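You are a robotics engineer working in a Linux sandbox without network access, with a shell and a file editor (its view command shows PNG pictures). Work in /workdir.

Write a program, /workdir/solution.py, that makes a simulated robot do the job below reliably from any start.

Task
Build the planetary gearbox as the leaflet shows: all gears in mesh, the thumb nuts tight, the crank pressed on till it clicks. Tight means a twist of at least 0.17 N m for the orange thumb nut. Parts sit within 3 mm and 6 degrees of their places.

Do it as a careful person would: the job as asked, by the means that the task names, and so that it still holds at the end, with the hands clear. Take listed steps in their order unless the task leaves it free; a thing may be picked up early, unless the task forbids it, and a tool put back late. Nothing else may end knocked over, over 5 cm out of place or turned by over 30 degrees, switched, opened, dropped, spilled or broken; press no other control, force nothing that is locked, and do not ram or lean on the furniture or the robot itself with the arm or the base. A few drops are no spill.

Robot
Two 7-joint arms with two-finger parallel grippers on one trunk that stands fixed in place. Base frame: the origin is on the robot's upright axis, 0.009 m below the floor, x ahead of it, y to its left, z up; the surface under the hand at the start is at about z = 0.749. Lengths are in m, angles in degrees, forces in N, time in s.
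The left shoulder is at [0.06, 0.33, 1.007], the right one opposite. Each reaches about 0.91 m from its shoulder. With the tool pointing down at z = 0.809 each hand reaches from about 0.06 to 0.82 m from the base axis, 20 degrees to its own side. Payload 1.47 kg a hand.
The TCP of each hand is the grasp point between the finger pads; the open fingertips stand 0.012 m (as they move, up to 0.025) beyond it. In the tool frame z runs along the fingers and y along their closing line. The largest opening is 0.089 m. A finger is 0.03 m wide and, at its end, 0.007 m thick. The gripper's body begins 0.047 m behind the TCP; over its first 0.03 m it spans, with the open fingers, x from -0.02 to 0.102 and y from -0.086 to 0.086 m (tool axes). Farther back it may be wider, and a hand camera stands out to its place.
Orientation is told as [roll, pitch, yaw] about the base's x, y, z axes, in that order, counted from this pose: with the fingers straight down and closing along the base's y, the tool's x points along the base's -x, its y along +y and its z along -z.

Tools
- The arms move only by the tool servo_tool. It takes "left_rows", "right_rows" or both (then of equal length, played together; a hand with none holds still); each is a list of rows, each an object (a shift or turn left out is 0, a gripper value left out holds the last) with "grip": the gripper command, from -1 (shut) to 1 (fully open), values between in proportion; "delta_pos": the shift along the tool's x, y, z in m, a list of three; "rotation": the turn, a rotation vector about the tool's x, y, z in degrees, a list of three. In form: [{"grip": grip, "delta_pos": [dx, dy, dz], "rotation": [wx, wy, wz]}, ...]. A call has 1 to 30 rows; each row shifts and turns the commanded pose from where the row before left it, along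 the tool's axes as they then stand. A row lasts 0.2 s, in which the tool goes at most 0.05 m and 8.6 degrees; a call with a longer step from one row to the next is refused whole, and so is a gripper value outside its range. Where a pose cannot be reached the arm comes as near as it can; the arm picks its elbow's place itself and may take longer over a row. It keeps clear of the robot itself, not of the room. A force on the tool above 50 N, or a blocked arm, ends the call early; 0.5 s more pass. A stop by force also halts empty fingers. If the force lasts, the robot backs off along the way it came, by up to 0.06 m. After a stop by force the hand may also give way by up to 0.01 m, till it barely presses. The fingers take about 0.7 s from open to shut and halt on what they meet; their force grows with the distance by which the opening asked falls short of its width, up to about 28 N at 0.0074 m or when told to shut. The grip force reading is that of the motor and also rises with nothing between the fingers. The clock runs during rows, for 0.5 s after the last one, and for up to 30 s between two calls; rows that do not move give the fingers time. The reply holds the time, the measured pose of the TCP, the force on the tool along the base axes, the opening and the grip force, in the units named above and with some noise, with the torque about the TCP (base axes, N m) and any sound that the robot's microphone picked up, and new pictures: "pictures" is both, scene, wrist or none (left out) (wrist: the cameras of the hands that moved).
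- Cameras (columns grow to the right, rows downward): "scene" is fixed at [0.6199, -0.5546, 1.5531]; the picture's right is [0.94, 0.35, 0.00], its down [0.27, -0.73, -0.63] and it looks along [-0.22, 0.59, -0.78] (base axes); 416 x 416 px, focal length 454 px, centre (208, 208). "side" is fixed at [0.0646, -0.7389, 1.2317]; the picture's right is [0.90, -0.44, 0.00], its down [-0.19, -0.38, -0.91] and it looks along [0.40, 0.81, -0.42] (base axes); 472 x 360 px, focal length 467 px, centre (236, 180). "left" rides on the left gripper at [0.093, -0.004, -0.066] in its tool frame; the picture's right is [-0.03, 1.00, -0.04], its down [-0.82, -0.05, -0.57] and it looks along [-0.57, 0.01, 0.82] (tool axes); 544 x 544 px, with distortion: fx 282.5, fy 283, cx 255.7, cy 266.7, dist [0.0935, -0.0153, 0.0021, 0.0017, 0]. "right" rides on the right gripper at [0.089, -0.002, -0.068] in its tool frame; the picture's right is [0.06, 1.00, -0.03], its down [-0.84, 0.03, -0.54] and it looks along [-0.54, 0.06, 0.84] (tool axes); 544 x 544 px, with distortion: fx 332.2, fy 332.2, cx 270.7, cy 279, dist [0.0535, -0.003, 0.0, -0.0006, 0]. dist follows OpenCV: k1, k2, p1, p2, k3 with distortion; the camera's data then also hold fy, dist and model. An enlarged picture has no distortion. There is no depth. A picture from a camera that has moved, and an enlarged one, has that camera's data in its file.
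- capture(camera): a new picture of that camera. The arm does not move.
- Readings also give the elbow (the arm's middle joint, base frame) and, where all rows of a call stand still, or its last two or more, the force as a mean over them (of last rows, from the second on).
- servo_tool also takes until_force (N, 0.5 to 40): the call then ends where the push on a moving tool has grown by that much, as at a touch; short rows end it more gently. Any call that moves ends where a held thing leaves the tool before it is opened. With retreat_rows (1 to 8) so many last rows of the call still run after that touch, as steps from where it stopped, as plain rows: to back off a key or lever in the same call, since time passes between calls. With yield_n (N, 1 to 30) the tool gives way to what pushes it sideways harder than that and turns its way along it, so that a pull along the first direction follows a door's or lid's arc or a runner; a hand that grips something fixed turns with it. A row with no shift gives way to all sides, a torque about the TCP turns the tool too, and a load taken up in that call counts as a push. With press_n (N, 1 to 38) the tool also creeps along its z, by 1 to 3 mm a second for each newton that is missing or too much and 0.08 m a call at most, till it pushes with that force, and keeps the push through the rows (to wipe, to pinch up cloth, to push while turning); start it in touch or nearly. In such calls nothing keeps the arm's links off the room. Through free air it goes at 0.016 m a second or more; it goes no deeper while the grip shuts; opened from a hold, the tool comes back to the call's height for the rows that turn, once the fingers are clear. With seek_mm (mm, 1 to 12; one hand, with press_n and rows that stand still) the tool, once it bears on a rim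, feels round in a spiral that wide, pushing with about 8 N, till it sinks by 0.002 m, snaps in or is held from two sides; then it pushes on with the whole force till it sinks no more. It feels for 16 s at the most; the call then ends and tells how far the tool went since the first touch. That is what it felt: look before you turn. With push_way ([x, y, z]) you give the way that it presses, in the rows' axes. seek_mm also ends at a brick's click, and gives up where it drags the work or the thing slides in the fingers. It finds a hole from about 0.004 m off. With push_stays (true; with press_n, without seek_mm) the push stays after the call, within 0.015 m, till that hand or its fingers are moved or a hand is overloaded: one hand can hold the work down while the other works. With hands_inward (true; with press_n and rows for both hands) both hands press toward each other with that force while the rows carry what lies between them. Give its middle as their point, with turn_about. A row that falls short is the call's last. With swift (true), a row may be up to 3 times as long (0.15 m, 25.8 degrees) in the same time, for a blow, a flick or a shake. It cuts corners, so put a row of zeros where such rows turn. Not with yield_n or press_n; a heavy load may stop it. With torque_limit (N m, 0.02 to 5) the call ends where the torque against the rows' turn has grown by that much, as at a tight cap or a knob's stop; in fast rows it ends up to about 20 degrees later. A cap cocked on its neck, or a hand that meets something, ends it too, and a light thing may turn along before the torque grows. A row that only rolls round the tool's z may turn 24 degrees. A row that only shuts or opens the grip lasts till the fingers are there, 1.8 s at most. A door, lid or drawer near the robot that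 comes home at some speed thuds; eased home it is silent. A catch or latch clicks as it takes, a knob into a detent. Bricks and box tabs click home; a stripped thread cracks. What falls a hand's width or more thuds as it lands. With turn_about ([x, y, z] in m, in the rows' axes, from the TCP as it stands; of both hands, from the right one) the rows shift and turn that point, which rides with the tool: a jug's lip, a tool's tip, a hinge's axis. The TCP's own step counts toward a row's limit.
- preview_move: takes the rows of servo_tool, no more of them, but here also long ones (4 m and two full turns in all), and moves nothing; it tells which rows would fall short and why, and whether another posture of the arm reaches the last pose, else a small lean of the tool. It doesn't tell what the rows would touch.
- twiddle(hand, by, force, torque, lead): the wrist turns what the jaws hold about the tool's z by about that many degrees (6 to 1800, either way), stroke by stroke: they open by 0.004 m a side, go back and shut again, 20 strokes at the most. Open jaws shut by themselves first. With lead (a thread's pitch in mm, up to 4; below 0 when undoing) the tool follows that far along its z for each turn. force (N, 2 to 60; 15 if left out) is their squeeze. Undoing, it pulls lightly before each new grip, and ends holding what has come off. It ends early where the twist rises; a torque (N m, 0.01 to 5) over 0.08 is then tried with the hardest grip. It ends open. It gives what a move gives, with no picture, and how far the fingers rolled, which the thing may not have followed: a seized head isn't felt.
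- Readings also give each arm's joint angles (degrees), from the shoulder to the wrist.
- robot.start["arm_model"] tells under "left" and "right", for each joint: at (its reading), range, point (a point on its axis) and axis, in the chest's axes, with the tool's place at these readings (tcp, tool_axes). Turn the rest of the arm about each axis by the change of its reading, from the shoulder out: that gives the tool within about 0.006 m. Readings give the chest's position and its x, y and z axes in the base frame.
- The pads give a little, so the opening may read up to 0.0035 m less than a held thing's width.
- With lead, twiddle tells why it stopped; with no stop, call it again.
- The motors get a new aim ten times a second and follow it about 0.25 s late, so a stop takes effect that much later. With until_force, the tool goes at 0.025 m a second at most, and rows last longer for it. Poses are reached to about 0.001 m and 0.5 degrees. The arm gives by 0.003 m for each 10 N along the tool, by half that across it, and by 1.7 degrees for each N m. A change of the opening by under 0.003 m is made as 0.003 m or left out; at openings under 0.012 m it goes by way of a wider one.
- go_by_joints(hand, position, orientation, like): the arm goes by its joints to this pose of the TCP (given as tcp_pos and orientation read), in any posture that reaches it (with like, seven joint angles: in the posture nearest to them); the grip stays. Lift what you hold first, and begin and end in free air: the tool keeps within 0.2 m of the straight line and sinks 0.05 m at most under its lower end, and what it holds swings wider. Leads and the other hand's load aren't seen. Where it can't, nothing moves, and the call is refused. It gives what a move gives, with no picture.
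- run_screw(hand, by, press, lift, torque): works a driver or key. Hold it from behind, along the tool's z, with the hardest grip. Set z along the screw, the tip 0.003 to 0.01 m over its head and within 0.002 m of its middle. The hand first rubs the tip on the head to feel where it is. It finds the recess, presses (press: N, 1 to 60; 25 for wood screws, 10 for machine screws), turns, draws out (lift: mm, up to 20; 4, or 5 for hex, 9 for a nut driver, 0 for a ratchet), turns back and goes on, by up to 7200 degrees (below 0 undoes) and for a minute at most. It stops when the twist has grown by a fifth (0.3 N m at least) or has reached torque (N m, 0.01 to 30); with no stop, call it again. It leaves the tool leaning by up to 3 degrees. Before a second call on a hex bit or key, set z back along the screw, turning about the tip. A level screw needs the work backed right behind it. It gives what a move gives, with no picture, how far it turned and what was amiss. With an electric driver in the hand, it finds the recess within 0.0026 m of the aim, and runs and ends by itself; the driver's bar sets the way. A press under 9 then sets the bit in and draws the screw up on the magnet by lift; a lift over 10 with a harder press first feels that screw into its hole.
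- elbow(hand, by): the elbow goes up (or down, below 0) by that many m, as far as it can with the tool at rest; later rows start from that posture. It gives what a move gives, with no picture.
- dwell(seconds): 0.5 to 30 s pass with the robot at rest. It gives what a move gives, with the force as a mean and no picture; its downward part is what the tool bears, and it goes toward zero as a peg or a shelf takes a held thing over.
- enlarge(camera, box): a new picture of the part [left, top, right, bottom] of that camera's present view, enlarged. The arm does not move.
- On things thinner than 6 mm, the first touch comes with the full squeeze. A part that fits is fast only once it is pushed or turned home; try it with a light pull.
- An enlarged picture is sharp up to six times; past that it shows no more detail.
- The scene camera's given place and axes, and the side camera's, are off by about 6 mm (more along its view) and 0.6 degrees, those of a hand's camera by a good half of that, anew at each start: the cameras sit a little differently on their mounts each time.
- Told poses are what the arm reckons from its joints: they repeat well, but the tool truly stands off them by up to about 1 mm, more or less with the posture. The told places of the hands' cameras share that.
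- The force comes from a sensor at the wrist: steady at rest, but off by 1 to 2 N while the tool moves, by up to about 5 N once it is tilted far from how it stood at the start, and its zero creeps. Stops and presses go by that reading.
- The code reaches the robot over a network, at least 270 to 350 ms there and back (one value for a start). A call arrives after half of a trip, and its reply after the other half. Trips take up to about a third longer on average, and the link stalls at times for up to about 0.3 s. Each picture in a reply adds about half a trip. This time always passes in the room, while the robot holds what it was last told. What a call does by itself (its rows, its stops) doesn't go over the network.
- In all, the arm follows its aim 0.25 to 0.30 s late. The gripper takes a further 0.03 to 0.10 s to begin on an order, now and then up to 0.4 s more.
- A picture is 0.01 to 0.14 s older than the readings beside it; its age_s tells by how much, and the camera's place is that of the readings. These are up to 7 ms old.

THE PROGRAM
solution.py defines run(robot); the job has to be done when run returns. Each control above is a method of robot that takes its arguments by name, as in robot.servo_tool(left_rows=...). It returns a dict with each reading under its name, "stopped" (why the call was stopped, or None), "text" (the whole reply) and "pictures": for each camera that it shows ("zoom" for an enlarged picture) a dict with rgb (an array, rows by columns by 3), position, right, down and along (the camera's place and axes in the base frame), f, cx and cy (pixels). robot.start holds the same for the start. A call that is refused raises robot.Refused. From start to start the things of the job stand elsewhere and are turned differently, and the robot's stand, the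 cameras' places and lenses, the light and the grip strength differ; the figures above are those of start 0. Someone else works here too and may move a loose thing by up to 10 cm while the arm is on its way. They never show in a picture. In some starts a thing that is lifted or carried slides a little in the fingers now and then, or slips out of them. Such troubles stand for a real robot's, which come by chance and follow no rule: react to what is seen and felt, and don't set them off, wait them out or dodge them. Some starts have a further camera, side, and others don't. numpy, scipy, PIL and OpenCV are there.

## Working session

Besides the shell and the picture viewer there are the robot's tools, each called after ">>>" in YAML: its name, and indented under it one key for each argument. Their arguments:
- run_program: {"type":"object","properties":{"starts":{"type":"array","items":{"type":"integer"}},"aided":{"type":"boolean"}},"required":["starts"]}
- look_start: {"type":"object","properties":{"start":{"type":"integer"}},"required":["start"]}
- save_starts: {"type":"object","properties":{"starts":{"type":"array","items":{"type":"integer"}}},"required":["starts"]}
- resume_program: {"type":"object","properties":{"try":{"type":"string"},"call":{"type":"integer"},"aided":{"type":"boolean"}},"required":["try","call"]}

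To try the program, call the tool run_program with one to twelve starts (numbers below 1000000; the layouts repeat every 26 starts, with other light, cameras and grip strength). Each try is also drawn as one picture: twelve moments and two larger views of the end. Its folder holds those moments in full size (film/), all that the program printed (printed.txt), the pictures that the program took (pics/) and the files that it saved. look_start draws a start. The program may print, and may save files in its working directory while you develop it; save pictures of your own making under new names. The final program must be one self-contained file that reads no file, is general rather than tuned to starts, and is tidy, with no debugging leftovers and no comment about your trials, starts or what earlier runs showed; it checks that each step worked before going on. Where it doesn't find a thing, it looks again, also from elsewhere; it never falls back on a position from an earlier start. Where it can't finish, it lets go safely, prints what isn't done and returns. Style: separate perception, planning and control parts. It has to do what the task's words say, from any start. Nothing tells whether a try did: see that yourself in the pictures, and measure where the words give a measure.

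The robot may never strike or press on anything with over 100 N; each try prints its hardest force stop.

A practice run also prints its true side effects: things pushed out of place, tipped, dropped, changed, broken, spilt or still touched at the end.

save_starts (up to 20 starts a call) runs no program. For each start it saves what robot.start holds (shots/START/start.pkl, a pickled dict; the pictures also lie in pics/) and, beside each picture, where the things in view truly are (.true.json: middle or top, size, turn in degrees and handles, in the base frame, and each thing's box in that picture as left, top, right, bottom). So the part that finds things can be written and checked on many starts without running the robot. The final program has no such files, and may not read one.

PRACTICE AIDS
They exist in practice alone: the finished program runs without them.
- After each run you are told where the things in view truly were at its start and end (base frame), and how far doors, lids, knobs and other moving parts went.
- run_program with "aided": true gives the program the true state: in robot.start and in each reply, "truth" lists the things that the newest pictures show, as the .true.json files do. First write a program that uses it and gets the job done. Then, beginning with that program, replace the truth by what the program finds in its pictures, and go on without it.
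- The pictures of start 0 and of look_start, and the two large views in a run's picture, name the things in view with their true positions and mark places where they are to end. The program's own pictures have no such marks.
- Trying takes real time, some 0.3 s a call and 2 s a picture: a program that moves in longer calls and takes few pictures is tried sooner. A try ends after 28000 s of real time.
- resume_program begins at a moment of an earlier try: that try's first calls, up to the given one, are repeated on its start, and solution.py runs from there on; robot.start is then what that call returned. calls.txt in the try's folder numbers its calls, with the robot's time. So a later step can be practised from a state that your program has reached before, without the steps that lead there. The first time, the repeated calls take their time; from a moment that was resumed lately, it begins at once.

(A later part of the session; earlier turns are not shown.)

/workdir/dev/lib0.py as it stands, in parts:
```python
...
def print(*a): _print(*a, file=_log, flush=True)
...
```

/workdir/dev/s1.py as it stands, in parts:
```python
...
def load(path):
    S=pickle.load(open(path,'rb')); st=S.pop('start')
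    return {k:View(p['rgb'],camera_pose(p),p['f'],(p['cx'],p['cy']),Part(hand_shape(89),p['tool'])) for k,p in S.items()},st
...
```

```bash
cd /workdir && cat src/70_control.py src/80_job.py
```

```text
# ----------------------------------------------------------------------------------------------------------------
# Control: one arm with its gripper and camera
# ----------------------------------------------------------------------------------------------------------------

class Setback(Exception):
    """A step didn't go as planned; it may be tried anew."""


Load = namedtuple('Load', 'part held width')  # held is the part's pose in the tool frame


def camera_pose(picture):
    pose = shift(picture['position'])
    axes = np.transpose([picture[axis] for axis in ('right', 'down', 'along')])
    pose[:3, :3] = Rotation.from_matrix(axes).as_matrix()
    return pose


class Arm:
    """aim is the commanded pose, from which each row starts, and pose the measured one."""

    def __init__(self, robot, side):
        self.robot, self.side = robot, side
        start = robot.start
        self.reach = Reach(start['chest position'] + np.array(start['arm_model'][side]['point'][0]))
        self.outward = np.sign(self.reach.shoulder[1])
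        self.pose = self.force = self.gap = None
        self.read(start)
        self.aim = self.pose
        self.lens = start['pictures'][side]
        self.mount = inverse(self.pose) @ camera_pose(self.lens)
        self.mount_error = np.eye(4)
        self.table = None
        self.load = None

    def read(self, reply):
        orientation = Rotation.from_euler('xyz', reply[f'{self.side}_orientation'], degrees=True)
        self.pose = shift(reply[f'{self.side}_tcp_pos']) @ turn(*orientation.as_rotvec(degrees=True)) @ FINGERS_DOWN
        self.force, self.gap = np.array(reply[f'{self.side}_wrist_force']), reply[f'{self.side}_finger_gap']
        return reply

    def send(self, rows, **options):
        return self.read(self.robot.servo_tool(**{f'{self.side}_rows': rows}, **options))

    def follow(self, poses, **options):
        """Goes through the poses, one to a row. Tells whether the last one was reached."""
        for first in range(0, len(poses), 30):
            stretch = [self.aim] + poses[first:first + 30]
            steps = [inverse(before) @ after for before, after in itertools.pairwise(stretch)]
            reply = self.send([{'delta_pos': place_of(step).tolist(), 'rotation': turn_of(step).tolist()}
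                               for step in steps], **options)
            if reply['stopped'] or 'out of reach' in reply['text']:
                self.aim = self.pose
                return False
            lag = inverse(stretch[-1]) @ self.pose
            self.aim = stretch[-1] @ shift(0.15 * place_of(lag)) @ turn(*0.15 * turn_of(lag))
        return True

    def move(self, *goals, step=ROW_SHIFT, **options):
        legs = itertools.pairwise([self.aim, *goals])
        return self.follow([pose for leg in legs for pose in self.reach.line(*leg, step)], **options)

    def lower(self, goal, force, step=2.5 * MM):
        """Goes straight down to a pose, or till something pushes back. Tells whether it got there."""
        arrived = self.move(goal, step=step, until_force=force)
        if not arrived:
            self.aim = raised(goal, self.pose[2, 3] - goal[2, 3])
        return arrived

    def press(self, height, force):
        """Pushes straight down till the tool comes to a stop near this height, or the force is reached.
        Under load the arm would swing away from its shoulder, so each step also aims against that."""
        spot, inward = place_of(self.pose), -toward(self.reach.bearing(place_of(self.pose)))
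        upright, sliding_force, sunk = self.aim, 0.0, 0.0
        for _ in range(40):
            way = self.pose[2, 3] - height
            if self.force[2] > force or (way < 1.5 * MM and self.force[2] > sliding_force + 5):
                break
            step = min(4 * MM, (force + 3 - self.force[2]) * 0.4 * MM)
            aside = 0.4 * max(step - sunk - 1 * MM, 0) * inward + 0.15 * MM * self.force + 0.5 * (spot - place_of(self.pose))
            move = np.r_[aside[:2], -step]
            before = self.pose[2, 3]
            stopped = self.send([{'delta_pos': (move @ self.aim[:3, :3]).tolist()}])['stopped']
            self.aim = self.pose if stopped else shift(move) @ self.aim
            sunk = before - self.pose[2, 3]
            if sunk > 1.5 * MM:
                sliding_force = self.force[2]
        lowest = self.pose[2, 3]
        self.follow([placed(upright, np.r_[spot[:2], lowest + 2 * MM])])
        return lowest

    def open_to(self, gap):
        if abs(gap - self.gap) > 2 * MM or self.load:
            self.send([{'grip': float(min(2 * gap / FULL_GAP - 1, 1))}])
        self.load = None

    def shut(self):
        self.send([{'grip': -1.0}])

    def boxes(self):
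        """The hand and what it holds as boxes in the tool frame."""
        boxes = hand_boxes(round(self.gap, 3))
        if self.load:
            corners = apply(self.load.held, self.load.part.shape.corners)
            boxes = np.concatenate([boxes, [[corners.min(axis=0), corners.max(axis=0)]]])
        return boxes

    def look(self, point=None, radius=None):
        """A view of all that the camera sees, or of a ball about a point."""
        size = np.array(self.lens['rgb'].shape[1::-1])
        centre, half = size / 2, size.min() / 2
        if point is not None:
            local = apply(inverse(self.pose @ self.mount @ self.mount_error), point)
            slope = local[:2] / max(local[2], 0.02)
            bulge = np.polyval([self.lens['dist'][1], self.lens['dist'][0], 1], min(slope @ slope, 1))
            half = np.clip(self.lens['f'] * bulge * radius / max(local[2], 0.02), half / 6, half)
            centre = np.clip([self.lens['cx'], self.lens['cy']] + self.lens['f'] * bulge * slope, half, size - half)
        box = np.clip(np.r_[centre - half, centre + half], 0, np.r_[size, size])
        picture = self.robot.enlarge(camera=self.side, box=box.tolist())['pictures']['zoom']
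        told = camera_pose(picture)
        self.pose = told @ inverse(self.mount)
        return View(picture['rgb'], told @ self.mount_error, picture['f'], (picture['cx'], picture['cy']),
                    Part(hand_shape(round(self.gap / MM)), self.pose))


# ----------------------------------------------------------------------------------------------------------------
# The job
# ----------------------------------------------------------------------------------------------------------------

SURE = 0.55  # the score from which a fit is believed
SURVEY_HEIGHT = 1.12


class Crew:
    """The two arms, of which one works while the other waits at its side, and their ways of looking."""

    def __init__(self, robot):
        self.bench = Bench()
        self.arms = [Arm(robot, side) for side in ('left', 'right')]
        self.planner = Planner(self.bench, [arm.reach for arm in self.arms])
        self.arm = None

    def park(self, arm):
        rest = hand_pose([0.3, 0.5 * arm.outward, SURVEY_HEIGHT], 150 * arm.outward)
        self.go_aloft(arm, rest)

    def go_aloft(self, arm, pose):
        """Takes an arm to a pose above everything, drawing it in as it rises."""
        start = raised(arm.aim, np.clip(SURVEY_HEIGHT - 0.22 - arm.aim[2, 3], 0, None))
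        overreach = max(0.0, arm.reach.distance(place_of(start)) - 0.6) * toward(arm.reach.bearing(place_of(start)))
        arm.move(start, shift(-overreach) @ raised(start, SURVEY_HEIGHT - start[2, 3]), pose)

    def call(self, reach):
        """Makes the arm with this reach the working one."""
        arm = next(arm for arm in self.arms if arm.reach is reach)
        if self.arm not in (None, arm):
            self.park(self.arm)
        if arm.table is not None:
            self.bench.set_table(arm.table)
        self.arm = arm
        return arm

    def go(self, pose):
        arm = self.arm
        route = self.planner.route(arm.reach, arm.aim, pose, arm.boxes(), arm.load and arm.load.part)
        if not arm.move(*route):
            self.fail(pose, 'the arm stopped on its way')

    def fail(self, pose, reason):
        self.planner.failures.append((self.arm.reach, pose))
        raise Setback(reason)

    def go_to_look(self, point, radius, like):
        arm = self.arm
        poses = self.planner.viewpoints(arm.reach, arm.mount, point, radius, like, arm.boxes(),
                                        arm.load and arm.load.part)
        pose = next(poses, None)
        if pose is None:
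            self.fail(like, 'no place to look from')
        self.go(pose)

    def stations(self):
        return [(arm, hand_pose([x, y * arm.outward, SURVEY_HEIGHT], 180, lean)) for arm in self.arms
                for x, y, lean in ((0.4, 0.13, 20), (0.62, 0.13, 35), (0.62, 0.4, 35), (0.4, 0.4, 20))]

    def scan(self, view, is_mine, tumbled):
        """Looks closely at each patch in a view that may be a missing part. Gives the parts found with their views."""
        bench, found = self.bench, []
        plan = PlanView(view, bench.table)
        for tint in (PLAIN, TEAL, YELLOW, RED, WHITE):
            if not any(shape.tint == tint for shape in bench.missing()):
                continue
            for patch in sorted(plan.patches(tint, bench.parts), key=lambda patch: -patch.radius):
                shapes = [shape for shape in bench.missing() if could_be(patch, shape)]
                if shapes and is_mine(patch):
                    close = self.arm.look(patch.middle, 1.25 * patch.radius + 0.025)
                    shape, fit = identify(close, patch, shapes, bench.table, tumbled, bench.near(patch.middle, 0.1))
                    if fit.score > SURE and not any(length(part.middle - apply(fit.pose, shape.middle)) < 12 * MM
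                                                    for part in bench.parts):
                        bench.parts.append(Part(shape, fit.pose))
                        found.append((self.arm, bench.parts[-1], close))
        return found

    def survey(self):
        """Finds the kit and the clutter, and then how the cameras sit on the hands."""
        bench, stations, clouds, found = self.bench, self.stations(), [], []
        eyes = np.array([place_of(pose @ arm.mount) for arm, pose in stations])
        for arm in self.arms:
            self.park(arm)
        for (arm, pose), eye in zip(stations, eyes):
            self.call(arm.reach)
            views = []
            for side in (-0.025, 0.025):
                self.go_aloft(arm, shift(side * (pose @ arm.mount)[:3, 0]) @ pose)
                views.append(arm.look())
            points = stereo_points(*views)
            clouds.append((arm, views[0], points))
            if bench.table is None:
                bench.table = commonest_height(points) - 5 * MM

            def is_mine(patch):
                heights = points[length((points - patch.middle)[:, :2]) < patch.radius + 0.01, 2] - bench.table
                return (length(eye - patch.middle) < length(eyes - patch.middle).min() + 0.03
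                        and len(heights) > 5 and np.median(heights) < 0.04)

            found += self.scan(views[1], is_mine, False)
        for arm in self.arms[::-1]:
            self.calibrate(self.call(arm.reach))
        self.call(self.arm.reach)
        for arm, part, view in found:
            view.camera = view.camera @ arm.mount_error
            guess = raised(part.pose, bench.table - part.cloud[:, 2].min())
            fit = locate(view, part.shape, [guess], 15 * MM, resting(0.5 * MM, 0 if part.upright else 5))
            part.pose = fit.pose if fit.score > SURE else guess
        bench.take_stock(np.vstack([apply(view.camera @ arm.mount_error @ inverse(view.camera), points)
                                    for arm, view, points in clouds]))

    def calibrate(self, arm):
        """Finds how the camera sits on the hand, and the bench's height, by looking at a bearing from all sides."""
        bench, obstacles = self.bench, self.planner.obstacles()
        for mark in sorted(bench.all(BEARING), key=lambda part: abs(arm.reach.distance(part.middle) - 0.45)
                           + length(part.middle - bench.base.middle) / 2):
            views, points, guess = [], [], mark.pose
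            for twist, lean, slant, distance in ((-130, 0, 28, 0.21), (-65, 0, 14, 0.19), (0, 25, 35, 0.21),
                                                 (0, 0, 25, 0.3), (0, -20, 22, 0.2), (65, 0, 42, 0.24),
                                                 (130, 0, 14, 0.19), (130, 0, 40, 0.23)):
                tool = hand_pose(0, arm.reach.bearing(mark.middle) + 180 + twist, lean)
                sight = place_of(arm.mount) + distance * turn(y=-slant)[:3, 2]
                tool = placed(tool, mark.middle - apply(tool, sight))
                if arm.reach.strain(tool) == np.inf or self.planner.clearance(arm.reach, tool, arm.boxes(), obstacles) < 0.012:
                    continue
                self.go(tool)
                view = arm.look(place_of(guess), 0.03)
                fit = locate(view, BEARING, [guess], 16 * MM, resting(0.02))
                if fit.score > SURE:
                    views.append(view)
                    points.append(place_of(fit.pose))
            if len(views) >= 6:
                arm.mount_error, place, scatter = calibrate(views, points)
                arm.table = place[2]
                return
        raise Setback('no calibration')

    def refit(self, view, part, radius, turns=False, spread=None):
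        """Fits a part anew near where it was, and moves it there if it is found. Tells whether it was."""
        guesses = all_turns(part.shape, part.pose) if turns else [part.pose]
        spread = resting(0.3 * MM, 0 if part.upright else 3) if spread is None else spread
        load = [Part(self.arm.load.part.shape, self.arm.pose @ self.arm.load.held)] if self.arm.load else []
        others = [other for other in self.bench.near(part.middle, 0.1, part)
                  if not (self.arm.load and other is self.arm.load.part)]
        fit = locate(view, part.shape, guesses, radius, spread, others + load)
        if fit.score > SURE - 0.1:
            self.bench.put(part, like(part.shape, fit.pose, part.pose))
        return fit.score > SURE - 0.1


class Builder(Crew):
    def pick(self, part, transfer):
        arm = self.call(transfer.reach)
        before = part.pose
        self.go_to_look(part.middle, part.shape.radius + 12 * MM, part.pose @ transfer.grasp.tool)
        arm.open_to(transfer.opening)
        view = arm.look(part.middle, part.shape.radius + 12 * MM)
        if not (self.refit(view, part, 8 * MM, part.shape.period == 30) or self.refit(view, part, 15 * MM, True)):
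            self.bench.parts.remove(part)
            raise Setback(f'the {part.shape.name} is not where it was')
        tool = part.pose @ transfer.grasp.tool
        self.go(raised(tool, part.cloud[:, 2].max() - tool[2, 3] + 0.04))
        if not arm.lower(tool, 4, step=5 * MM) and arm.pose[2, 3] > tool[2, 3] + 1.5 * MM:
            self.fail(tool, 'the fingers met something')
        arm.shut()
        if abs(arm.gap - transfer.grasp.width) > 2.5 * MM:
            arm.open_to(transfer.opening)
            self.fail(tool, f'the {part.shape.name} is not between the fingers as planned')
        held = inverse(transfer.grasp.tool)
        held = shift(place_of(inverse(arm.pose) @ tool) * [1, 0, 1]) @ held
        arm.load = Load(part, held, arm.gap)

    def check_load(self):
        arm = self.arm
        part, held, width = arm.load
        if abs(arm.gap - width) > 3 * MM:
            raise Setback(f'the {part.shape.name} has left the fingers')
        view = arm.look(apply(arm.pose @ held, part.shape.middle), part.shape.radius + 8 * MM)
        expected = arm.pose @ held
        spread = np.array([0.6 * MM, 0.6 * MM, 0.4 * MM, 0.5, 0.5, 4])
        fit = refine([view], part.shape, expected, spread, axes=arm.pose[:3, :3], others=self.bench.near(place_of(expected), 0.2, part))
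        if fit.score > SURE - 0.1:
            arm.load = arm.load._replace(held=inverse(arm.pose) @ fit.pose)

    def let_go(self):
        arm = self.arm
        part, held, width = arm.load
        part.pose = arm.pose @ held
        arm.open_to(width + LETTING_GO)

    def set_down(self, goal):
        arm = self.arm
        self.go(raised(goal @ inverse(arm.load.held), 0.03))
        self.check_load()
        arm.lower(raised(goal @ inverse(arm.load.held), -0.5 * MM), 3)
        part = arm.load.part
        self.let_go()
        if part.upright:
            part.pose = level([*place_of(part.pose)[:2], self.bench.table], yaw_of(part.pose))

    def find_seat(self, seat, like):
        arm, bench = self.arm, self.bench
        middle = place_of(bench.base.pose) + 0.025 * UP
        self.go_to_look(middle, 0.095, like)
        view = arm.look(middle, 0.1)
        if not self.refit(view, bench.base, 8 * MM):
            raise Setback('the base is not where it was')
        if not bench.fitted(SUN):
            for shape in (RING, CARRIER, PLANET):
                for part in bench.fitted(shape):
                    self.refit(view, part, 2 * MM, shape is PLANET)
        if seat.shape.footprint < 0.06:
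            point = np.r_[seat.point[:2], bench.table + (seat.entry + seat.height) / 2]
            self.refit(arm.look(point, 0.025), seat.guide, 1.5 * MM, spread=np.array([1 * MM, 1 * MM, 0, 0, 0, 0]))

    def insert(self, seat, goal):
        arm = self.arm
        self.find_seat(seat, goal @ inverse(arm.load.held))
        self.check_load()
        tool = seat.goal_like(goal) @ inverse(arm.load.held)
        over = raised(tool, seat.entry - seat.height + 5 * MM)
        self.go(raised(tool, (STUD_TOP + 22) * MM - seat.height))
        arm.lower(over, 5, step=5 * MM)
        arm.lower(raised(tool, -2 * MM), 6, step=2 * MM)

    def check_seated(self, part, seat):
        arm = self.arm
        views = [arm.look(part.middle, part.shape.radius + 10 * MM)]
        self.go_to_look(part.middle, part.shape.radius + 10 * MM, arm.aim)
        views.append(arm.look(part.middle, part.shape.radius + 10 * MM))
        others = self.bench.near(part.middle, 0.1, part)
        guess = search(views[1], part.shape, [part.pose], 2 * MM, others)[0].pose
        fit = refine(views, part.shape, guess, resting(0.01, 5), others=others, radius=2.5 * MM)
        part.pose, part.host = fit.pose, seat.host

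    def build_in(self, seat):
        for _ in range(5):
            parts = sorted(self.bench.loose(seat.shape), key=lambda part: length(part.middle - seat.point))
            plans = [(part, self.planner.fitting(part, seat.goals())) for part in parts]
            plans = [plan for plan in plans if plan[1]]
            if not plans:
                part = parts[0]
                transfer = (not part.upright and self.planner.righting(part, seat.point)) or self.planner.relay(part, seat.point)
                self.pick(part, transfer)
                self.set_down(transfer.goal)
                continue
            part, transfer = min(plans, key=lambda plan: plan[1].cost + 0.3 * (plan[1].reach is not self.arm.reach))
            self.pick(part, transfer)
            self.insert(seat, transfer.goal)
            self.let_go()
            self.check_seated(part, seat)
            return


def run(robot):
    builder = Builder(robot)
    builder.survey()
    for seat in leaflet(builder.bench):
        builder.build_in(seat)
```

```bash
cd /workdir && cat dev/hook.py dev/mk.py dev/xlib.py dev/x2.py dev/x3.py dev/L dev/show.py dev/tools.py dev/p1.py; ls runs
```

```text
# ======== development hook ========
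import pickle, time, os, sys, traceback, builtins, base64, zlib
np.set_printoptions(precision=1, suppress=True, linewidth=220)
_log = open('log.txt', 'w'); _S = dict(calls=0, clock=0, views=0, job=None, t0=time.time(), seat=0)
def log(*a): builtins.print('%d/%.0f' % (_S['calls'], _S['clock']), *a, file=_log, flush=True)
def P_(p): return '(%.1f %.1f %.1f y%.1f t%.1f)' % (*(place_of(p)[:2] * 1e3), (p[2, 3] - (_S['job'].bench.table or 0)) * 1e3, yaw_of(p), min(tilt_of(p), 180 - tilt_of(p)))
def wrap_robot(robot):
    for name in ('servo_tool', 'enlarge', 'capture', 'twiddle', 'dwell', 'preview_move', 'go_by_joints', 'elbow'):
        def make(name, f):
            def g(**k):
                r = f(**k); _S['calls'] += 1; _S['clock'] = r.get('clock', _S['clock'])
                if name == 'enlarge': _S['pic'] = r['pictures']['zoom']; _S['truth'] = r.get('truth'); return r
                side = k.get('hand') or ('left' if 'left_rows' in k else 'right')
                extra = [l for l in r['text'].split('\n') if l and not l.startswith(('left_', 'right_', 'chest', 'clock')) and 'joints allow' not in l]
                extra = [l.replace('the force on the tool changed by as much as was asked; the commanded pose now lies on the row\'s line, as far along as the tool got', 'TOUCH') for l in extra]
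                if side + '_tcp_pos' in r:
                    log('    ', name[:5], side[0], len(k.get(side + '_rows', [])), {a: b for a, b in k.items() if 'rows' not in a and a != 'hand'} or '',
                        (np.array(r[side + '_tcp_pos']) - [0, 0, _S['job'].bench.table or 0]) * 1e3, np.array(r[side + '_orientation']), 'F', np.array(r[side + '_wrist_force']), 'T%.2f' % r[side + '_wrist_torque'][2], 'gap%.1f' % (r[side + '_finger_gap'] * 1e3), *extra)
                return r
            return g
        setattr(robot, name, make(name, getattr(robot, name)))
def traced(owner, name, show=None, before=None):
    f = getattr(owner, name) if owner else globals()[name]
    def g(*a, **k):
        if before: before(*a, **k)
        r = f(*a, **k)
        if show: show(r, *a, **k)
        return r
    if owner: setattr(owner, name, g)
    else: globals()[name] = g
_fits = open('fits.pkl', 'wb')
def _looked(v, arm, *a, **k):
    _S['views'] += 1; v.id = _S['calls']
    pickle.dump(('view', v.id, dict(jpg=cv2.imencode('.jpg', _S['pic']['rgb'][..., ::-1], [1, 95, cv2.IMWRITE_JPEG_SAMPLING_FACTOR, 0x111111])[1], camera=v.camera, focal=v.focal, centre=v.centre + .5, tool=arm.pose, gap=arm.gap, side=arm.side, truth=_S['truth'], table=_S['job'].bench.table)), _fits); _fits.flush()
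def _refined(r, views, shape, pose, spread, prior=None, axes=None, others=(), radius=None):
    if sys._getframe(2).f_code.co_name in ('<genexpr>', 'locate') and _S.get('in_locate'): return
    _note(r, views, shape, pose, others)
def _note(r, views, shape, pose, others):
    log('  fit', [v.id for v in views], shape.name, P_(r.pose), 'd', (place_of(r.pose) - place_of(pose)) * 1e3, 'dy%.1f' % wrap(yaw_of(r.pose) - yaw_of(pose), shape.period or 1e-3), 's%.2f' % r.score)
    pickle.dump(('fit', [v.id for v in views], dict(shape=shape.name, pose=r.pose, guess=pose, score=r.score, cameras=[v.camera for v in views], others=[(o.shape.name, o.pose) for o in others])), _fits); _fits.flush()
def _located(r, view, shape, guesses, radius, spread, others=()):
    _S['in_locate'] = False; _note(r, [view], shape, guesses[0], others)
traced(Arm, 'look', _looked); traced(None, 'refine', _refined); traced(None, 'locate', _located, lambda *a, **k: _S.update(in_locate=True))
traced(None, 'calibrate', lambda r, v, p: log('CAL', len(v), place_of(r[0]) * 1e3, np.round(turn_of(r[0]), 2).tolist(), np.round(r[1] * 1e3, 2).tolist(), 'scatter %.2f' % r[2]))
def _desc(x):
    if isinstance(x, Part): return x.shape.name + P_(x.pose)
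    if isinstance(x, Seat): return 'seat:' + x.shape.name + str((x.point - [0, 0, x.bench.table]) * 1e3)
    if isinstance(x, Transfer): return 'T(%s c%.1f open%.0f goal%s)' % ('L' if x.reach.shoulder[1] > 0 else 'R', x.cost, x.opening * 1e3, P_(x.goal))
    if isinstance(x, np.ndarray) and x.shape == (4, 4): return P_(x)
    return x.name if isinstance(x, Shape) else '%.4f' % x if isinstance(x, float) else getattr(x, 'side', '') if '<' in str(x) else str(x)[:40]
for _c in Builder.__mro__[:-1]:
    for _n, _f in list(vars(_c).items()):
        if callable(_f) and _n not in ('__init__', 'go', 'go_aloft', 'refit', 'stations', 'call', 'go_to_look', 'fail', 'neighbours'):
            traced(_c, _n, None, lambda self, *a, _n=_n, **k: log(_n.upper(), *map(_desc, a)))
Setback.__init__ = lambda self, *a: (log('SETBACK', *a), Exception.__init__(self, *a))[1]
def _dump(job):
    b = job.bench
    return dict(table=b.table, clutter=b.clutter.astype(np.float16), extent=b.extent, parts=[(p.shape.name, p.pose, b.parts.index(p.host) if p.host else None) for p in b.parts],
                arms=[(a.mount, a.mount_error, a.table, a.aim, a.load and (b.parts.index(a.load.part), a.load.held, a.load.width)) for a in job.arms], arm=job.arms.index(job.arm), seat=_S['seat'], start=_S['start'])
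def checkpoint(job, *a):
    job.arm.robot.dwell(seconds=0.5)
    pickle.dump(('state', _S['calls'], _dump(job)), _fits); _fits.flush(); log('CHECKPOINT', _S['calls'], 'seat', _S['seat'], 'wall %.0f' % (time.time() - _S['t0']))
def _restore(job, d):
    b = job.bench; by = {s.name: s for s in KIT}
    b.table, b.clutter, b.extent = d['table'], d['clutter'].astype(float), d['extent']; b.parts = [Part(by[n], p) for n, p, h in d['parts']]
    for p, (n, _, h) in zip(b.parts, d['parts']): p.host = None if h is None else b.parts[h]
    for a, v in zip(job.arms, d['arms']):
        a.mount, a.mount_error, a.table, a.aim, l = v; a.load = l and Load(b.parts[l[0]], *l[1:])
    job.arm = job.arms[d['arm']]
_init = Builder.__init__
def _init2(self, robot): _S['job'] = self; _init(self, robot)
Builder.__init__ = _init2
_build = Builder.build_in
def _build2(self, seat):
    if not (STATE and _S['seat'] < _S['state']['seat']):
        checkpoint(self)
        if _S['seat'] >= STOP: raise SystemExit
        (globals().get('experiment') or _build)(self, seat)
    _S['seat'] += 1
Builder.build_in = _build2
_run = run
def run(robot):
    wrap_robot(robot)
    if STATE:
        d = _S['state'] = pickle.loads(zlib.decompress(base64.b64decode(STATE))); _S['calls'] = d['calls']
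        pics = {k: dict(p, rgb=np.zeros((544, 544, 3), np.uint8)) for k, p in d['start']['pictures'].items()}
        robot.start = {**d['start'], **robot.start, 'pictures': pics}
        Builder.survey = lambda self: _restore(self, d)
    _S['start'] = dict(robot.start, pictures={k: dict(p, rgb=None) for k, p in robot.start['pictures'].items()}, truth=None, text='')
    try: _run(robot)
    except SystemExit: pass
    except Exception: log(traceback.format_exc()); builtins.print('CRASH', traceback.format_exc()[-300:])
    log('END wall %.0f' % (time.time() - _S['t0']))
"""mk.py [final] [stop=N] [from=runs/X:CALL] [exp=file]"""
import sys,glob,pickle,base64,zlib
o=dict(a.split('=') if '=' in a else (a,1) for a in sys.argv[1:])
s=''.join(open(f).read() for f in sorted(glob.glob('/workdir/src/*.py')))
if 'final' not in o:
    st=None
    if 'from' in o:
        d,c=o['from'].split(':'); f=open('/workdir/runs/'+d+'/fits.pkl','rb')
        while True:
            k,i,v=pickle.load(f)
            if k=='state' and i==int(c): st=base64.b64encode(zlib.compress(pickle.dumps(dict(v,calls=i)))).decode(); break
    s+='\nSTOP = %s\nSTATE = %r\n'%(o.get('stop',99),st)+open('/workdir/dev/hook.py').read()
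    if 'exp' in o: s+=open('/workdir/dev/xlib.py').read()+open(o['exp']).read()
compile(s,'solution.py','exec'); open('/workdir/solution.py','w').write(s)
Z = {'delta_pos': [0, 0, 0]}
def take(self, seat):
    part = sorted(self.bench.loose(seat.shape), key=lambda part: length(part.middle - seat.point))
    plans = [(p, self.planner.fitting(p, seat.goals())) for p in part]
    part, transfer = min([p for p in plans if p[1]], key=lambda plan: plan[1].cost + 0.3 * (plan[1].reach is not self.arm.reach))
    self.pick(part, transfer); return part, transfer.goal, self.arm
def where(self, seat, tag):
    p = self.arm.pose @ self.arm.load.held
    log('>>', tag, 'off', np.round((place_of(p) - seat.point) * 1e3, 2).tolist())
def inhand(self):
    arm = self.arm; p, held, w = arm.load
    view = arm.look(apply(arm.pose @ held, p.shape.middle), p.shape.radius + 0.009)
    fit = refine([view], p.shape, arm.pose @ held, np.array([1 * MM, 0.6 * MM, 1 * MM, 2, 10, 4]), axes=arm.pose[:3, :3])
    if fit.score > 0.5: arm.load = arm.load._replace(held=inverse(arm.pose) @ fit.pose)
def spiral(r, n, turns):
    pts = [np.zeros(3)] + [r * min(1, 2.0 * (i + 1) / n) * toward(360 * turns * i / n) for i in range(n - 1)] + [np.zeros(3)]
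    return [{'delta_pos': (b - a).tolist()} for a, b in itertools.pairwise(pts)]
PUSH = {BEARING: (14.5, 7), CARRIER: (16, 9.4), PLANET: (6, 25), SUN: (10, 27.8), BRIDGE: (18, 9.2), CRANK: (4, 14.1)}
def experiment(self, seat):
    part, goal, arm = take(self, seat); T = self.bench.table
    self.find_seat(seat, goal @ inverse(arm.load.held)); self.check_load()
    tool = seat.goal_like(goal) @ inverse(arm.load.held)
    self.go(raised(tool, (STUD_TOP + 22) * MM - seat.height)); arm.lower(raised(tool, seat.entry - seat.height + 5 * MM), 5, step=5 * MM)
    arm.lower(raised(tool, -2 * MM), 2.5, step=1.5 * MM); where(self, seat, 'touch')
    off = (arm.pose @ arm.load.held)[2, 3] - seat.point[2]
    if seat.shape is not BEARING and off > 1 * MM:
        arm.press(tool[2, 3], 8); where(self, seat, 'pressed+2'); inhand(self)
        arm.lower(raised(tool, -2 * MM), 2.5, step=1.5 * MM); where(self, seat, 'touch')
        off = (arm.pose @ arm.load.held)[2, 3] - seat.point[2]
    self.let_go()
    if off > 1 * MM and seat.shape in PUSH:
        gap, top = np.array(PUSH[seat.shape]) * MM
        over = placed(arm.aim, place_of(part.pose) + (top + fingertip(gap) + 4 * MM) * UP)
        if seat.shape is not BEARING: arm.move(raised(arm.aim, 0.03), raised(over, 0.02))
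        arm.move(over); arm.open_to(gap)
        h = seat.point[2] + top + fingertip(gap)
        arm.lower(raised(over, -0.012), 2, step=1.5 * MM)
        low = arm.press(h, 38); log('>> pressed to', (low - h) * 1e3)
        part.pose = placed(part.pose, seat.point + (low - h) * UP)
        for _ in range(2): arm.move(raised(over, 0.0))
    self.check_seated(part, seat)
def experiment(self, seat):
    T = self.bench.table; arm = self.arm = self.arms[1]; arm.aim = arm.pose
    low = arm.press(arm.pose[2, 3] - 0.01, 38); log('>> pressed to', (low - T) * 1e3)
    part = self.bench.loose(CRANK)[0]; part.pose = level([.4295, .0378, T + .068], 108.4)
    arm.move(raised(arm.aim, 0.02))
    self.check_seated(part, seat)
    raise SystemExit
#!/bin/bash
# L run from to [pattern]
awk -F/ -v a=${2:-0} -v b=${3:-99999} '($1+0>=a && $1+0<=b)' /workdir/runs/$1*/log.txt | grep -E "${4:-.}" | sed -E 's#^([0-9]+)/[0-9]+ #\1 #; s/ +/ /g; s/\[ /[/g; s/ \]/]/g; s/servo //; s/stopped in row ([0-9]+) \([a-z]+ hand\)/@\1/; s/; the commanded pose is now the measured one//; s/\{.until_force.: ([0-9.]+)\}/uf\1/' | cut -c1-${W:-170}
"""show.py RUN id id ... : overlays of the best fit per shape"""
exec(open('/workdir/dev/tools.py').read())
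BY={s.name:s for s in KIT}
def load_run(run):
    f=open(glob.glob('/workdir/runs/%s/fits.pkl'%run)[0],'rb'); V,F,S={},[],{}
    while True:
        try: k,i,v=pickle.load(f)
        except Exception: return V,F,S
        if k=='view': V[i]=v
        elif k=='fit': F.append((i,v))
        else: S[i]=v
def mkview(v,cam=None): return View(cv2.imdecode(v['jpg'],1)[...,::-1],v['camera'] if cam is None else cam,v['focal'],v['centre'],Part(hand_shape(round(v['gap']*1e3)),v['tool']))
def oth(f): return [Part(BY[n],p) for n,p in f['others']]
def picture(V,F,i,tag=''):
    fs=[(f,f['cameras'][ids.index(i)]) for ids,f in F if i in ids]
    fs=[x for x in fs if x[0]['score']>.45] or sorted(fs,key=lambda x:x[0]['score'])[-1:]
    v=mkview(V[i]); im=cv2.imdecode(V[i]['jpg'],1)
    for f,c in fs:
        v.camera=c
        for u in v.project(outline(v,BY[f['shape']],f['pose'],oth(f),1.5).points): cv2.circle(im,tuple(np.round(u*8).astype(int)),5,(255,0,255),-1,cv2.LINE_AA,3)
    return cv2.putText(im,tag+'%d '%i+' '.join('%s%.0f'%(f['shape'][:3],f['score']*100) for f,c in fs),(4,20),0,.7,(0,255,255),2,cv2.LINE_AA)
if __name__=='__main__':
    ims=[]
    for a in sys.argv[1:]:
        if 'start' in a: V,F,S=load_run(a); continue
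        lo,hi=(a.split('-')*2)[:2]; ims+=[picture(V,F,i) for i in V if int(lo)<=i<=int(hi)]
    c=min(len(ims),3 if len(ims)<=6 else 4 if len(ims)<=12 else 6); mont(ims,c,min(544,1560//c))
import glob,pickle,time,sys,os
exec(''.join(open(f).read() for f in sorted(glob.glob('/workdir/src/*.py'))))
np.set_printoptions(precision=2,suppress=True,linewidth=200)
def draw(view,fits,text='',others=()):
    im=np.clip(view.rgb,0,255).astype(np.uint8)[...,::-1].copy()
    for shape,pose in fits:
        o=outline(view,shape,pose,others)
        for u in view.project(o.points): cv2.circle(im,tuple(np.round(u*8).astype(int)),6,(255,0,255),-1,cv2.LINE_AA,3)
    cv2.putText(im,text,(4,18),0,0.6,(0,255,255),1,cv2.LINE_AA); return im
def mont(ims,cols,size,out='/workdir/v/a.png'):
    ims=[cv2.resize(i,(size,size),interpolation=cv2.INTER_AREA) for i in ims]
    while len(ims)%cols: ims.append(ims[0]*0)
    cv2.imwrite(out,np.vstack([np.hstack(ims[i:i+cols]) for i in range(0,len(ims),cols)]))
RS=[Reach(np.array([.06,.33*s,1.007])) for s in (1,-1)]
def bench_from(d):
    by={s.name:s for s in KIT}; b=Bench(); b.table,b.clutter,b.extent=d['table'],d['clutter'].astype(float),d['extent']; b.parts=[Part(by[n],p) for n,p,h in d['parts']]
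    for p,(n,_,h) in zip(b.parts,d['parts']): p.host=None if h is None else b.parts[h]
    return b
exec(open('/workdir/dev/tools.py').read())
import json
NAMES={'gearbox base':BASE,'red bearing':BEARING,'planet carrier':CARRIER,'ring gear':RING,'planet gear':PLANET,'sun gear':SUN,'three-armed bridge':BRIDGE,'white spacer':SPACER}
def truth(s):
    T={}
    for f in glob.glob(f'/workdir/shots/{s}/pics/*.true.json'):
        for t in json.load(open(f))['things']: T[(t['name'],*t['centre'])]=t
    return list(T.values())
def true_pose(t):
    sh=NAMES[t['name']]; best=None
    for off in ({BASE:[90],CARRIER:[0],RING:[0],BRIDGE:[90]}.get(sh,[0])):
        c=apply(turn(z=off),sh.corners); mid=(c.max(0)+c.min(0))/2*[1,1,0]*(sh is not BASE)
        return level([*t['centre'][:2],t['foot_top_z'][0]],t['yaw'])@shift(-mid)@turn(z=off)
def bench_of(s):
    b=Bench(); T=truth(s); b.table=min(t['foot_top_z'][0] for t in T)
    b.parts=[Part(NAMES[t['name']],true_pose(t)) for t in T]; b.extent=ConvexHull(np.vstack([p.cloud for p in b.parts])[:,:2]).equations; return b
RS=[Reach(np.array([.06,y,1.007])) for y in (.33,-.33)]
if __name__=='__main__':
  t=time.time(); print({s.name:len(s.cloud) for s in KIT},time.time()-t)
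  for s in map(int,sys.argv[1:]):
    b=bench_of(s); P=Planner(b,RS); B=b.base.pose; out=[]; t=time.time()
    for sh,z,st in ((CARRIER,14,120),(RING,13,120),(BRIDGE,55,120),(BEARING,13,15),(PLANET,24,30),(SPACER,60,15),(SUN,60,30)):
        for p in b.all(sh):
            goals=[B@level([.071*(sh is SPACER),0,z*MM],a) for a in range(0,360,st)]
            f=P.fitting(p,goals); tag='%s%.1f'%('LR'[RS.index(f.reach)],f.cost) if f else None
            if not f:
                f=P.relay(p,place_of(goals[0])); tag='rel%s%d/%.1f'%('LR'[RS.index(f.reach)],round(lean_of(p.pose@f.grasp.tool)),f.cost) if f else 'NONE'
            if tag[0] not in 'LR' or f.cost>3: out.append(sh.name[:8]+':'+tag)
    print(s,'%.1fs'%(time.time()-t),' '.join(out))
003_start0
004_start16
005_start0
006_start0
010_start0
011_start0
012_start1
012_start16
012_start6
013_start0
014_start0
015_start0
016_start0
017_start0
018_start0
019_start0
020_start0
021_start0
022_start0
023_start0
024_start0
025_start0
```

```bash
cd /workdir && ls start0/pics pics v runs/025_start0 runs/022_start0 | head -100; cat shots/0/pics/*scene*.true.json | python3 -c "
import json,sys
d=json.load(sys.stdin)
for t in d['things']: print(t)
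print({k:v for k,v in d.items() if k!='things'})"
```

```text
pics:

runs/022_start0:
calls.txt
film
film.png
fits.pkl
log.txt
pics
printed.txt
solution.py

runs/025_start0:
calls.txt
film
film.png
fits.pkl
log.txt
pics
printed.txt
solution.py

start0/pics:
000_left.json
000_left.png
000_right.json
000_right.png
000_scene.json
000_scene.png
000_side.json
000_side.png

v:
a.png
leaf.png
nut.png
sc0.png
sc1.png
sc2.png
sun.png
{'name': 'gearbox base', 'centre': [0.431, 0.039, 0.787], 'size': [0.168, 0.168, 0.075], 'yaw': -78.0, 'tilt': 0, 'foot_top_z': [0.749, 0.824], 'box': [187, 174, 262, 250]}
{'name': 'red bearing', 'centre': [0.481, -0.103, 0.753], 'size': [0.022, 0.022, 0.007], 'yaw': 104.0, 'tilt': 0, 'foot_top_z': [0.749, 0.756], 'box': [219, 271, 230, 282]}
{'name': 'red bearing', 'centre': [0.359, -0.085, 0.753], 'size': [0.022, 0.022, 0.007], 'yaw': 155.0, 'tilt': 0, 'foot_top_z': [0.749, 0.756], 'box': [167, 247, 178, 257]}
{'name': 'red bearing', 'centre': [0.281, 0.07, 0.753], 'size': [0.022, 0.022, 0.007], 'yaw': 145.0, 'tilt': 0, 'foot_top_z': [0.749, 0.756], 'box': [164, 186, 173, 195]}
{'name': 'red bearing', 'centre': [0.327, 0.186, 0.753], 'size': [0.022, 0.022, 0.007], 'yaw': -36.0, 'tilt': 0, 'foot_top_z': [0.749, 0.756], 'box': [200, 159, 209, 167]}
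{'name': 'red bearing', 'centre': [0.261, 0.213, 0.753], 'size': [0.022, 0.022, 0.007], 'yaw': 35.0, 'tilt': 0, 'foot_top_z': [0.749, 0.756], 'box': [180, 145, 189, 153]}
{'name': 'planet carrier', 'centre': [0.552, 0.223, 0.758], 'size': [0.074, 0.082, 0.018], 'yaw': -50.0, 'tilt': 0, 'foot_top_z': [0.749, 0.768], 'box': [276, 160, 308, 188]}
{'name': 'ring gear', 'centre': [0.371, 0.31, 0.761], 'size': [0.141, 0.143, 0.024], 'yaw': -157.0, 'tilt': 0, 'foot_top_z': [0.749, 0.773], 'box': [209, 112, 262, 155]}
{'name': 'planet gear', 'centre': [0.557, 0.023, 0.762], 'size': [0.041, 0.041, 0.025], 'yaw': 29.0, 'tilt': 0, 'foot_top_z': [0.749, 0.774], 'box': [267, 229, 287, 248]}
{'name': 'planet gear', 'centre': [0.593, 0.384, 0.762], 'size': [0.041, 0.041, 0.025], 'yaw': -69.0, 'tilt': 0, 'foot_top_z': [0.749, 0.774], 'box': [319, 129, 336, 143]}
{'name': 'planet gear', 'centre': [0.446, 0.21, 0.762], 'size': [0.041, 0.041, 0.025], 'yaw': 35.0, 'tilt': 0, 'foot_top_z': [0.749, 0.774], 'box': [245, 159, 262, 175]}
{'name': 'sun gear', 'centre': [0.339, -0.303, 0.777], 'size': [0.041, 0.041, 0.056], 'yaw': 14.0, 'tilt': 0, 'foot_top_z': [0.749, 0.805], 'box': [103, 328, 126, 353]}
{'name': 'three-armed bridge', 'centre': [0.473, -0.217, 0.754], 'size': [0.141, 0.125, 0.009], 'yaw': -99.0, 'tilt': 0, 'foot_top_z': [0.749, 0.758], 'box': [153, 282, 230, 344]}
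{'name': 'white spacer', 'centre': [0.518, 0.326, 0.758], 'size': [0.015, 0.015, 0.018], 'yaw': 168.0, 'tilt': 0, 'foot_top_z': [0.749, 0.767], 'box': [290, 139, 297, 148]}
{'name': 'white spacer', 'centre': [0.631, -0.175, 0.758], 'size': [0.015, 0.015, 0.018], 'yaw': -167.0, 'tilt': 0, 'foot_top_z': [0.749, 0.767], 'box': [283, 326, 292, 338]}
{'name': 'white spacer', 'centre': [0.324, -0.042, 0.758], 'size': [0.015, 0.015, 0.018], 'yaw': 93.0, 'tilt': 0, 'foot_top_z': [0.749, 0.767], 'box': [162, 225, 169, 236]}
{'time_s': 0.0}
```

View /workdir/start0/pics/000_scene.png

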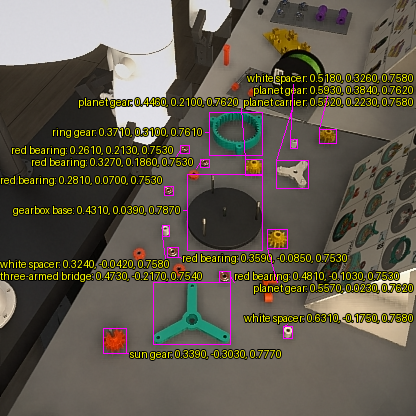

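View /workdir/v/leaf.png

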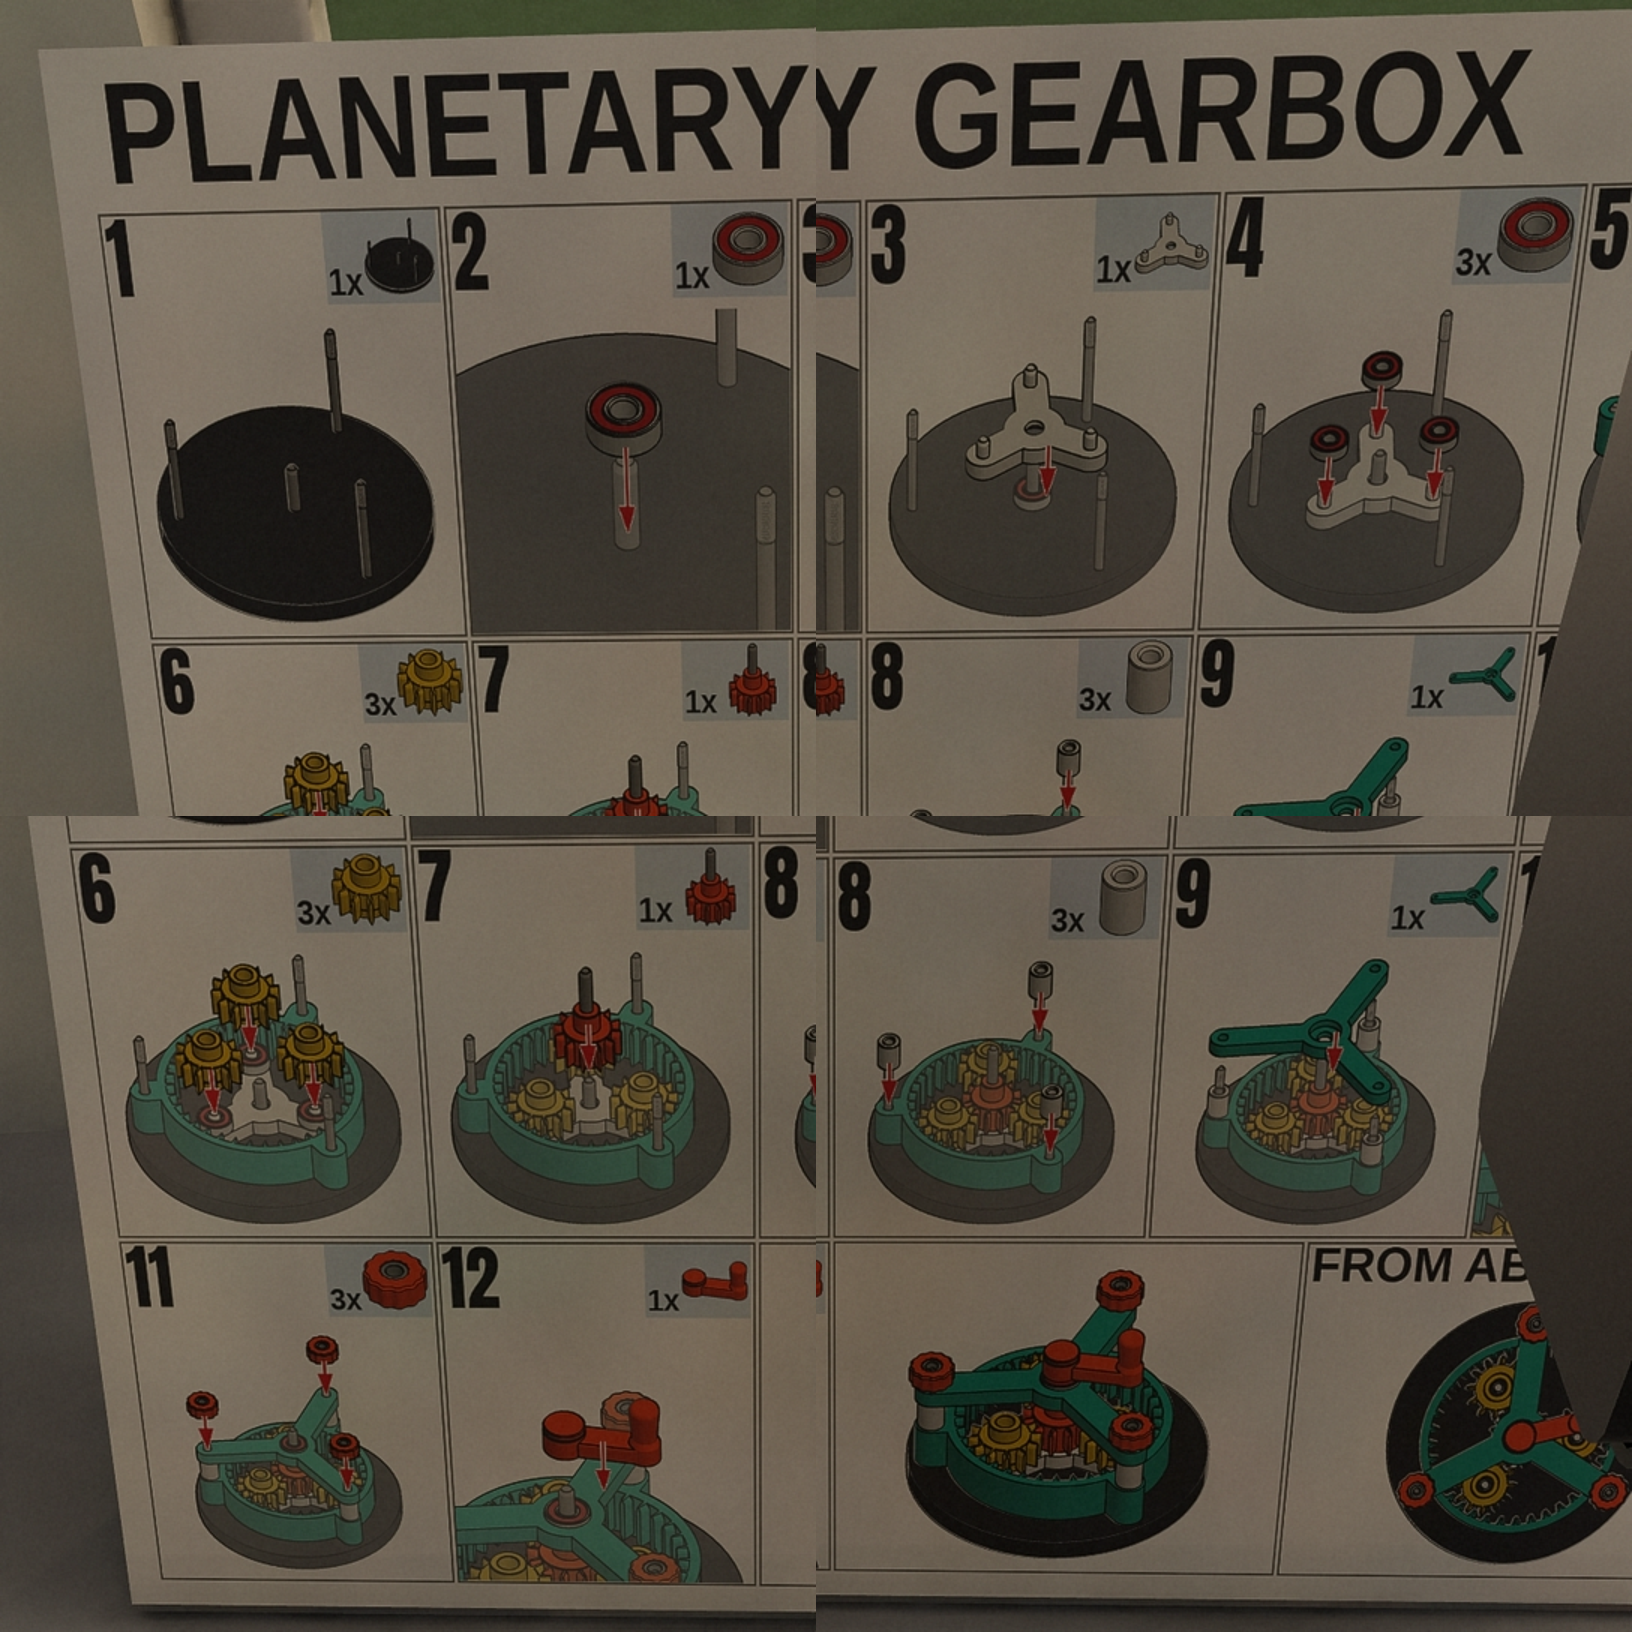

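```bash
cd /workdir && W=230 dev/L 023 0 9999 | head -90
```

```text
493 dwell r 0 {'seconds': 0.5} [418.8 -17.1 161.4] [0.1 0.1 -102.5] F [0.5 0.1 0.5] T0.03 gap14.7
493 CHECKPOINT 493 seat 15 wall 140
494 dwell r 0 {'seconds': 0.5} [418.8 -17.1 161.4] [0.1 0.1 -102.5] F [0.6 0.1 0.4] T0.04 gap14.7
494 CHECKPOINT 494 seat 16 wall 141
495 dwell r 0 {'seconds': 0.5} [418.8 -17.1 161.4] [0.1 0.1 -102.5] F [0.5 0.1 0.5] T0.03 gap14.7
495 CHECKPOINT 495 seat 17 wall 142
496 dwell r 0 {'seconds': 0.5} [418.8 -17.1 161.4] [0.1 0.1 -102.5] F [0.6 0. 0.5] T0.04 gap14.7
496 CHECKPOINT 496 seat 18 wall 143
496 >> plan 1.6768245697021484
496 PICK crank(571.8 -121.0 9.9 y112.4 t89.8) None
496 Traceback (most recent call last):
 File "solution.py", line 1570, in run
 try: _run(robot)
 ~~~~^^^^^^^
 File "solution.py", line 1475, in run
 builder.build_in(seat)
 ~~~~~~~~~~~~~~~~^^^^^^
 File "solution.py", line 1558, in _build2
 (globals().get('experiment') or _build)(self, seat)
 ~~~~~~~~~~~~~~~~~~~~~~~~~~~~~~~~~~~~~~~^^^^^^^^^^^^
 File "solution.py", line 1596, in experiment
 self.pick(part, tr); arm = self.arm; arm.look(part.middle, 0.05); self.set_down(tr.goal); arm.look(part.middle, 0.05)
 ~~~~~~~~~^^^^^^^^^^
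 File "solution.py", line 1506, in g
 r = f(*a, **k)
 File "solution.py", line 1369, in pick
 arm = self.call(transfer.reach)
 ^^^^^^^^^^^^^^
AttributeError: 'NoneType' object has no attribute 'reach'
496 END wall 145
```

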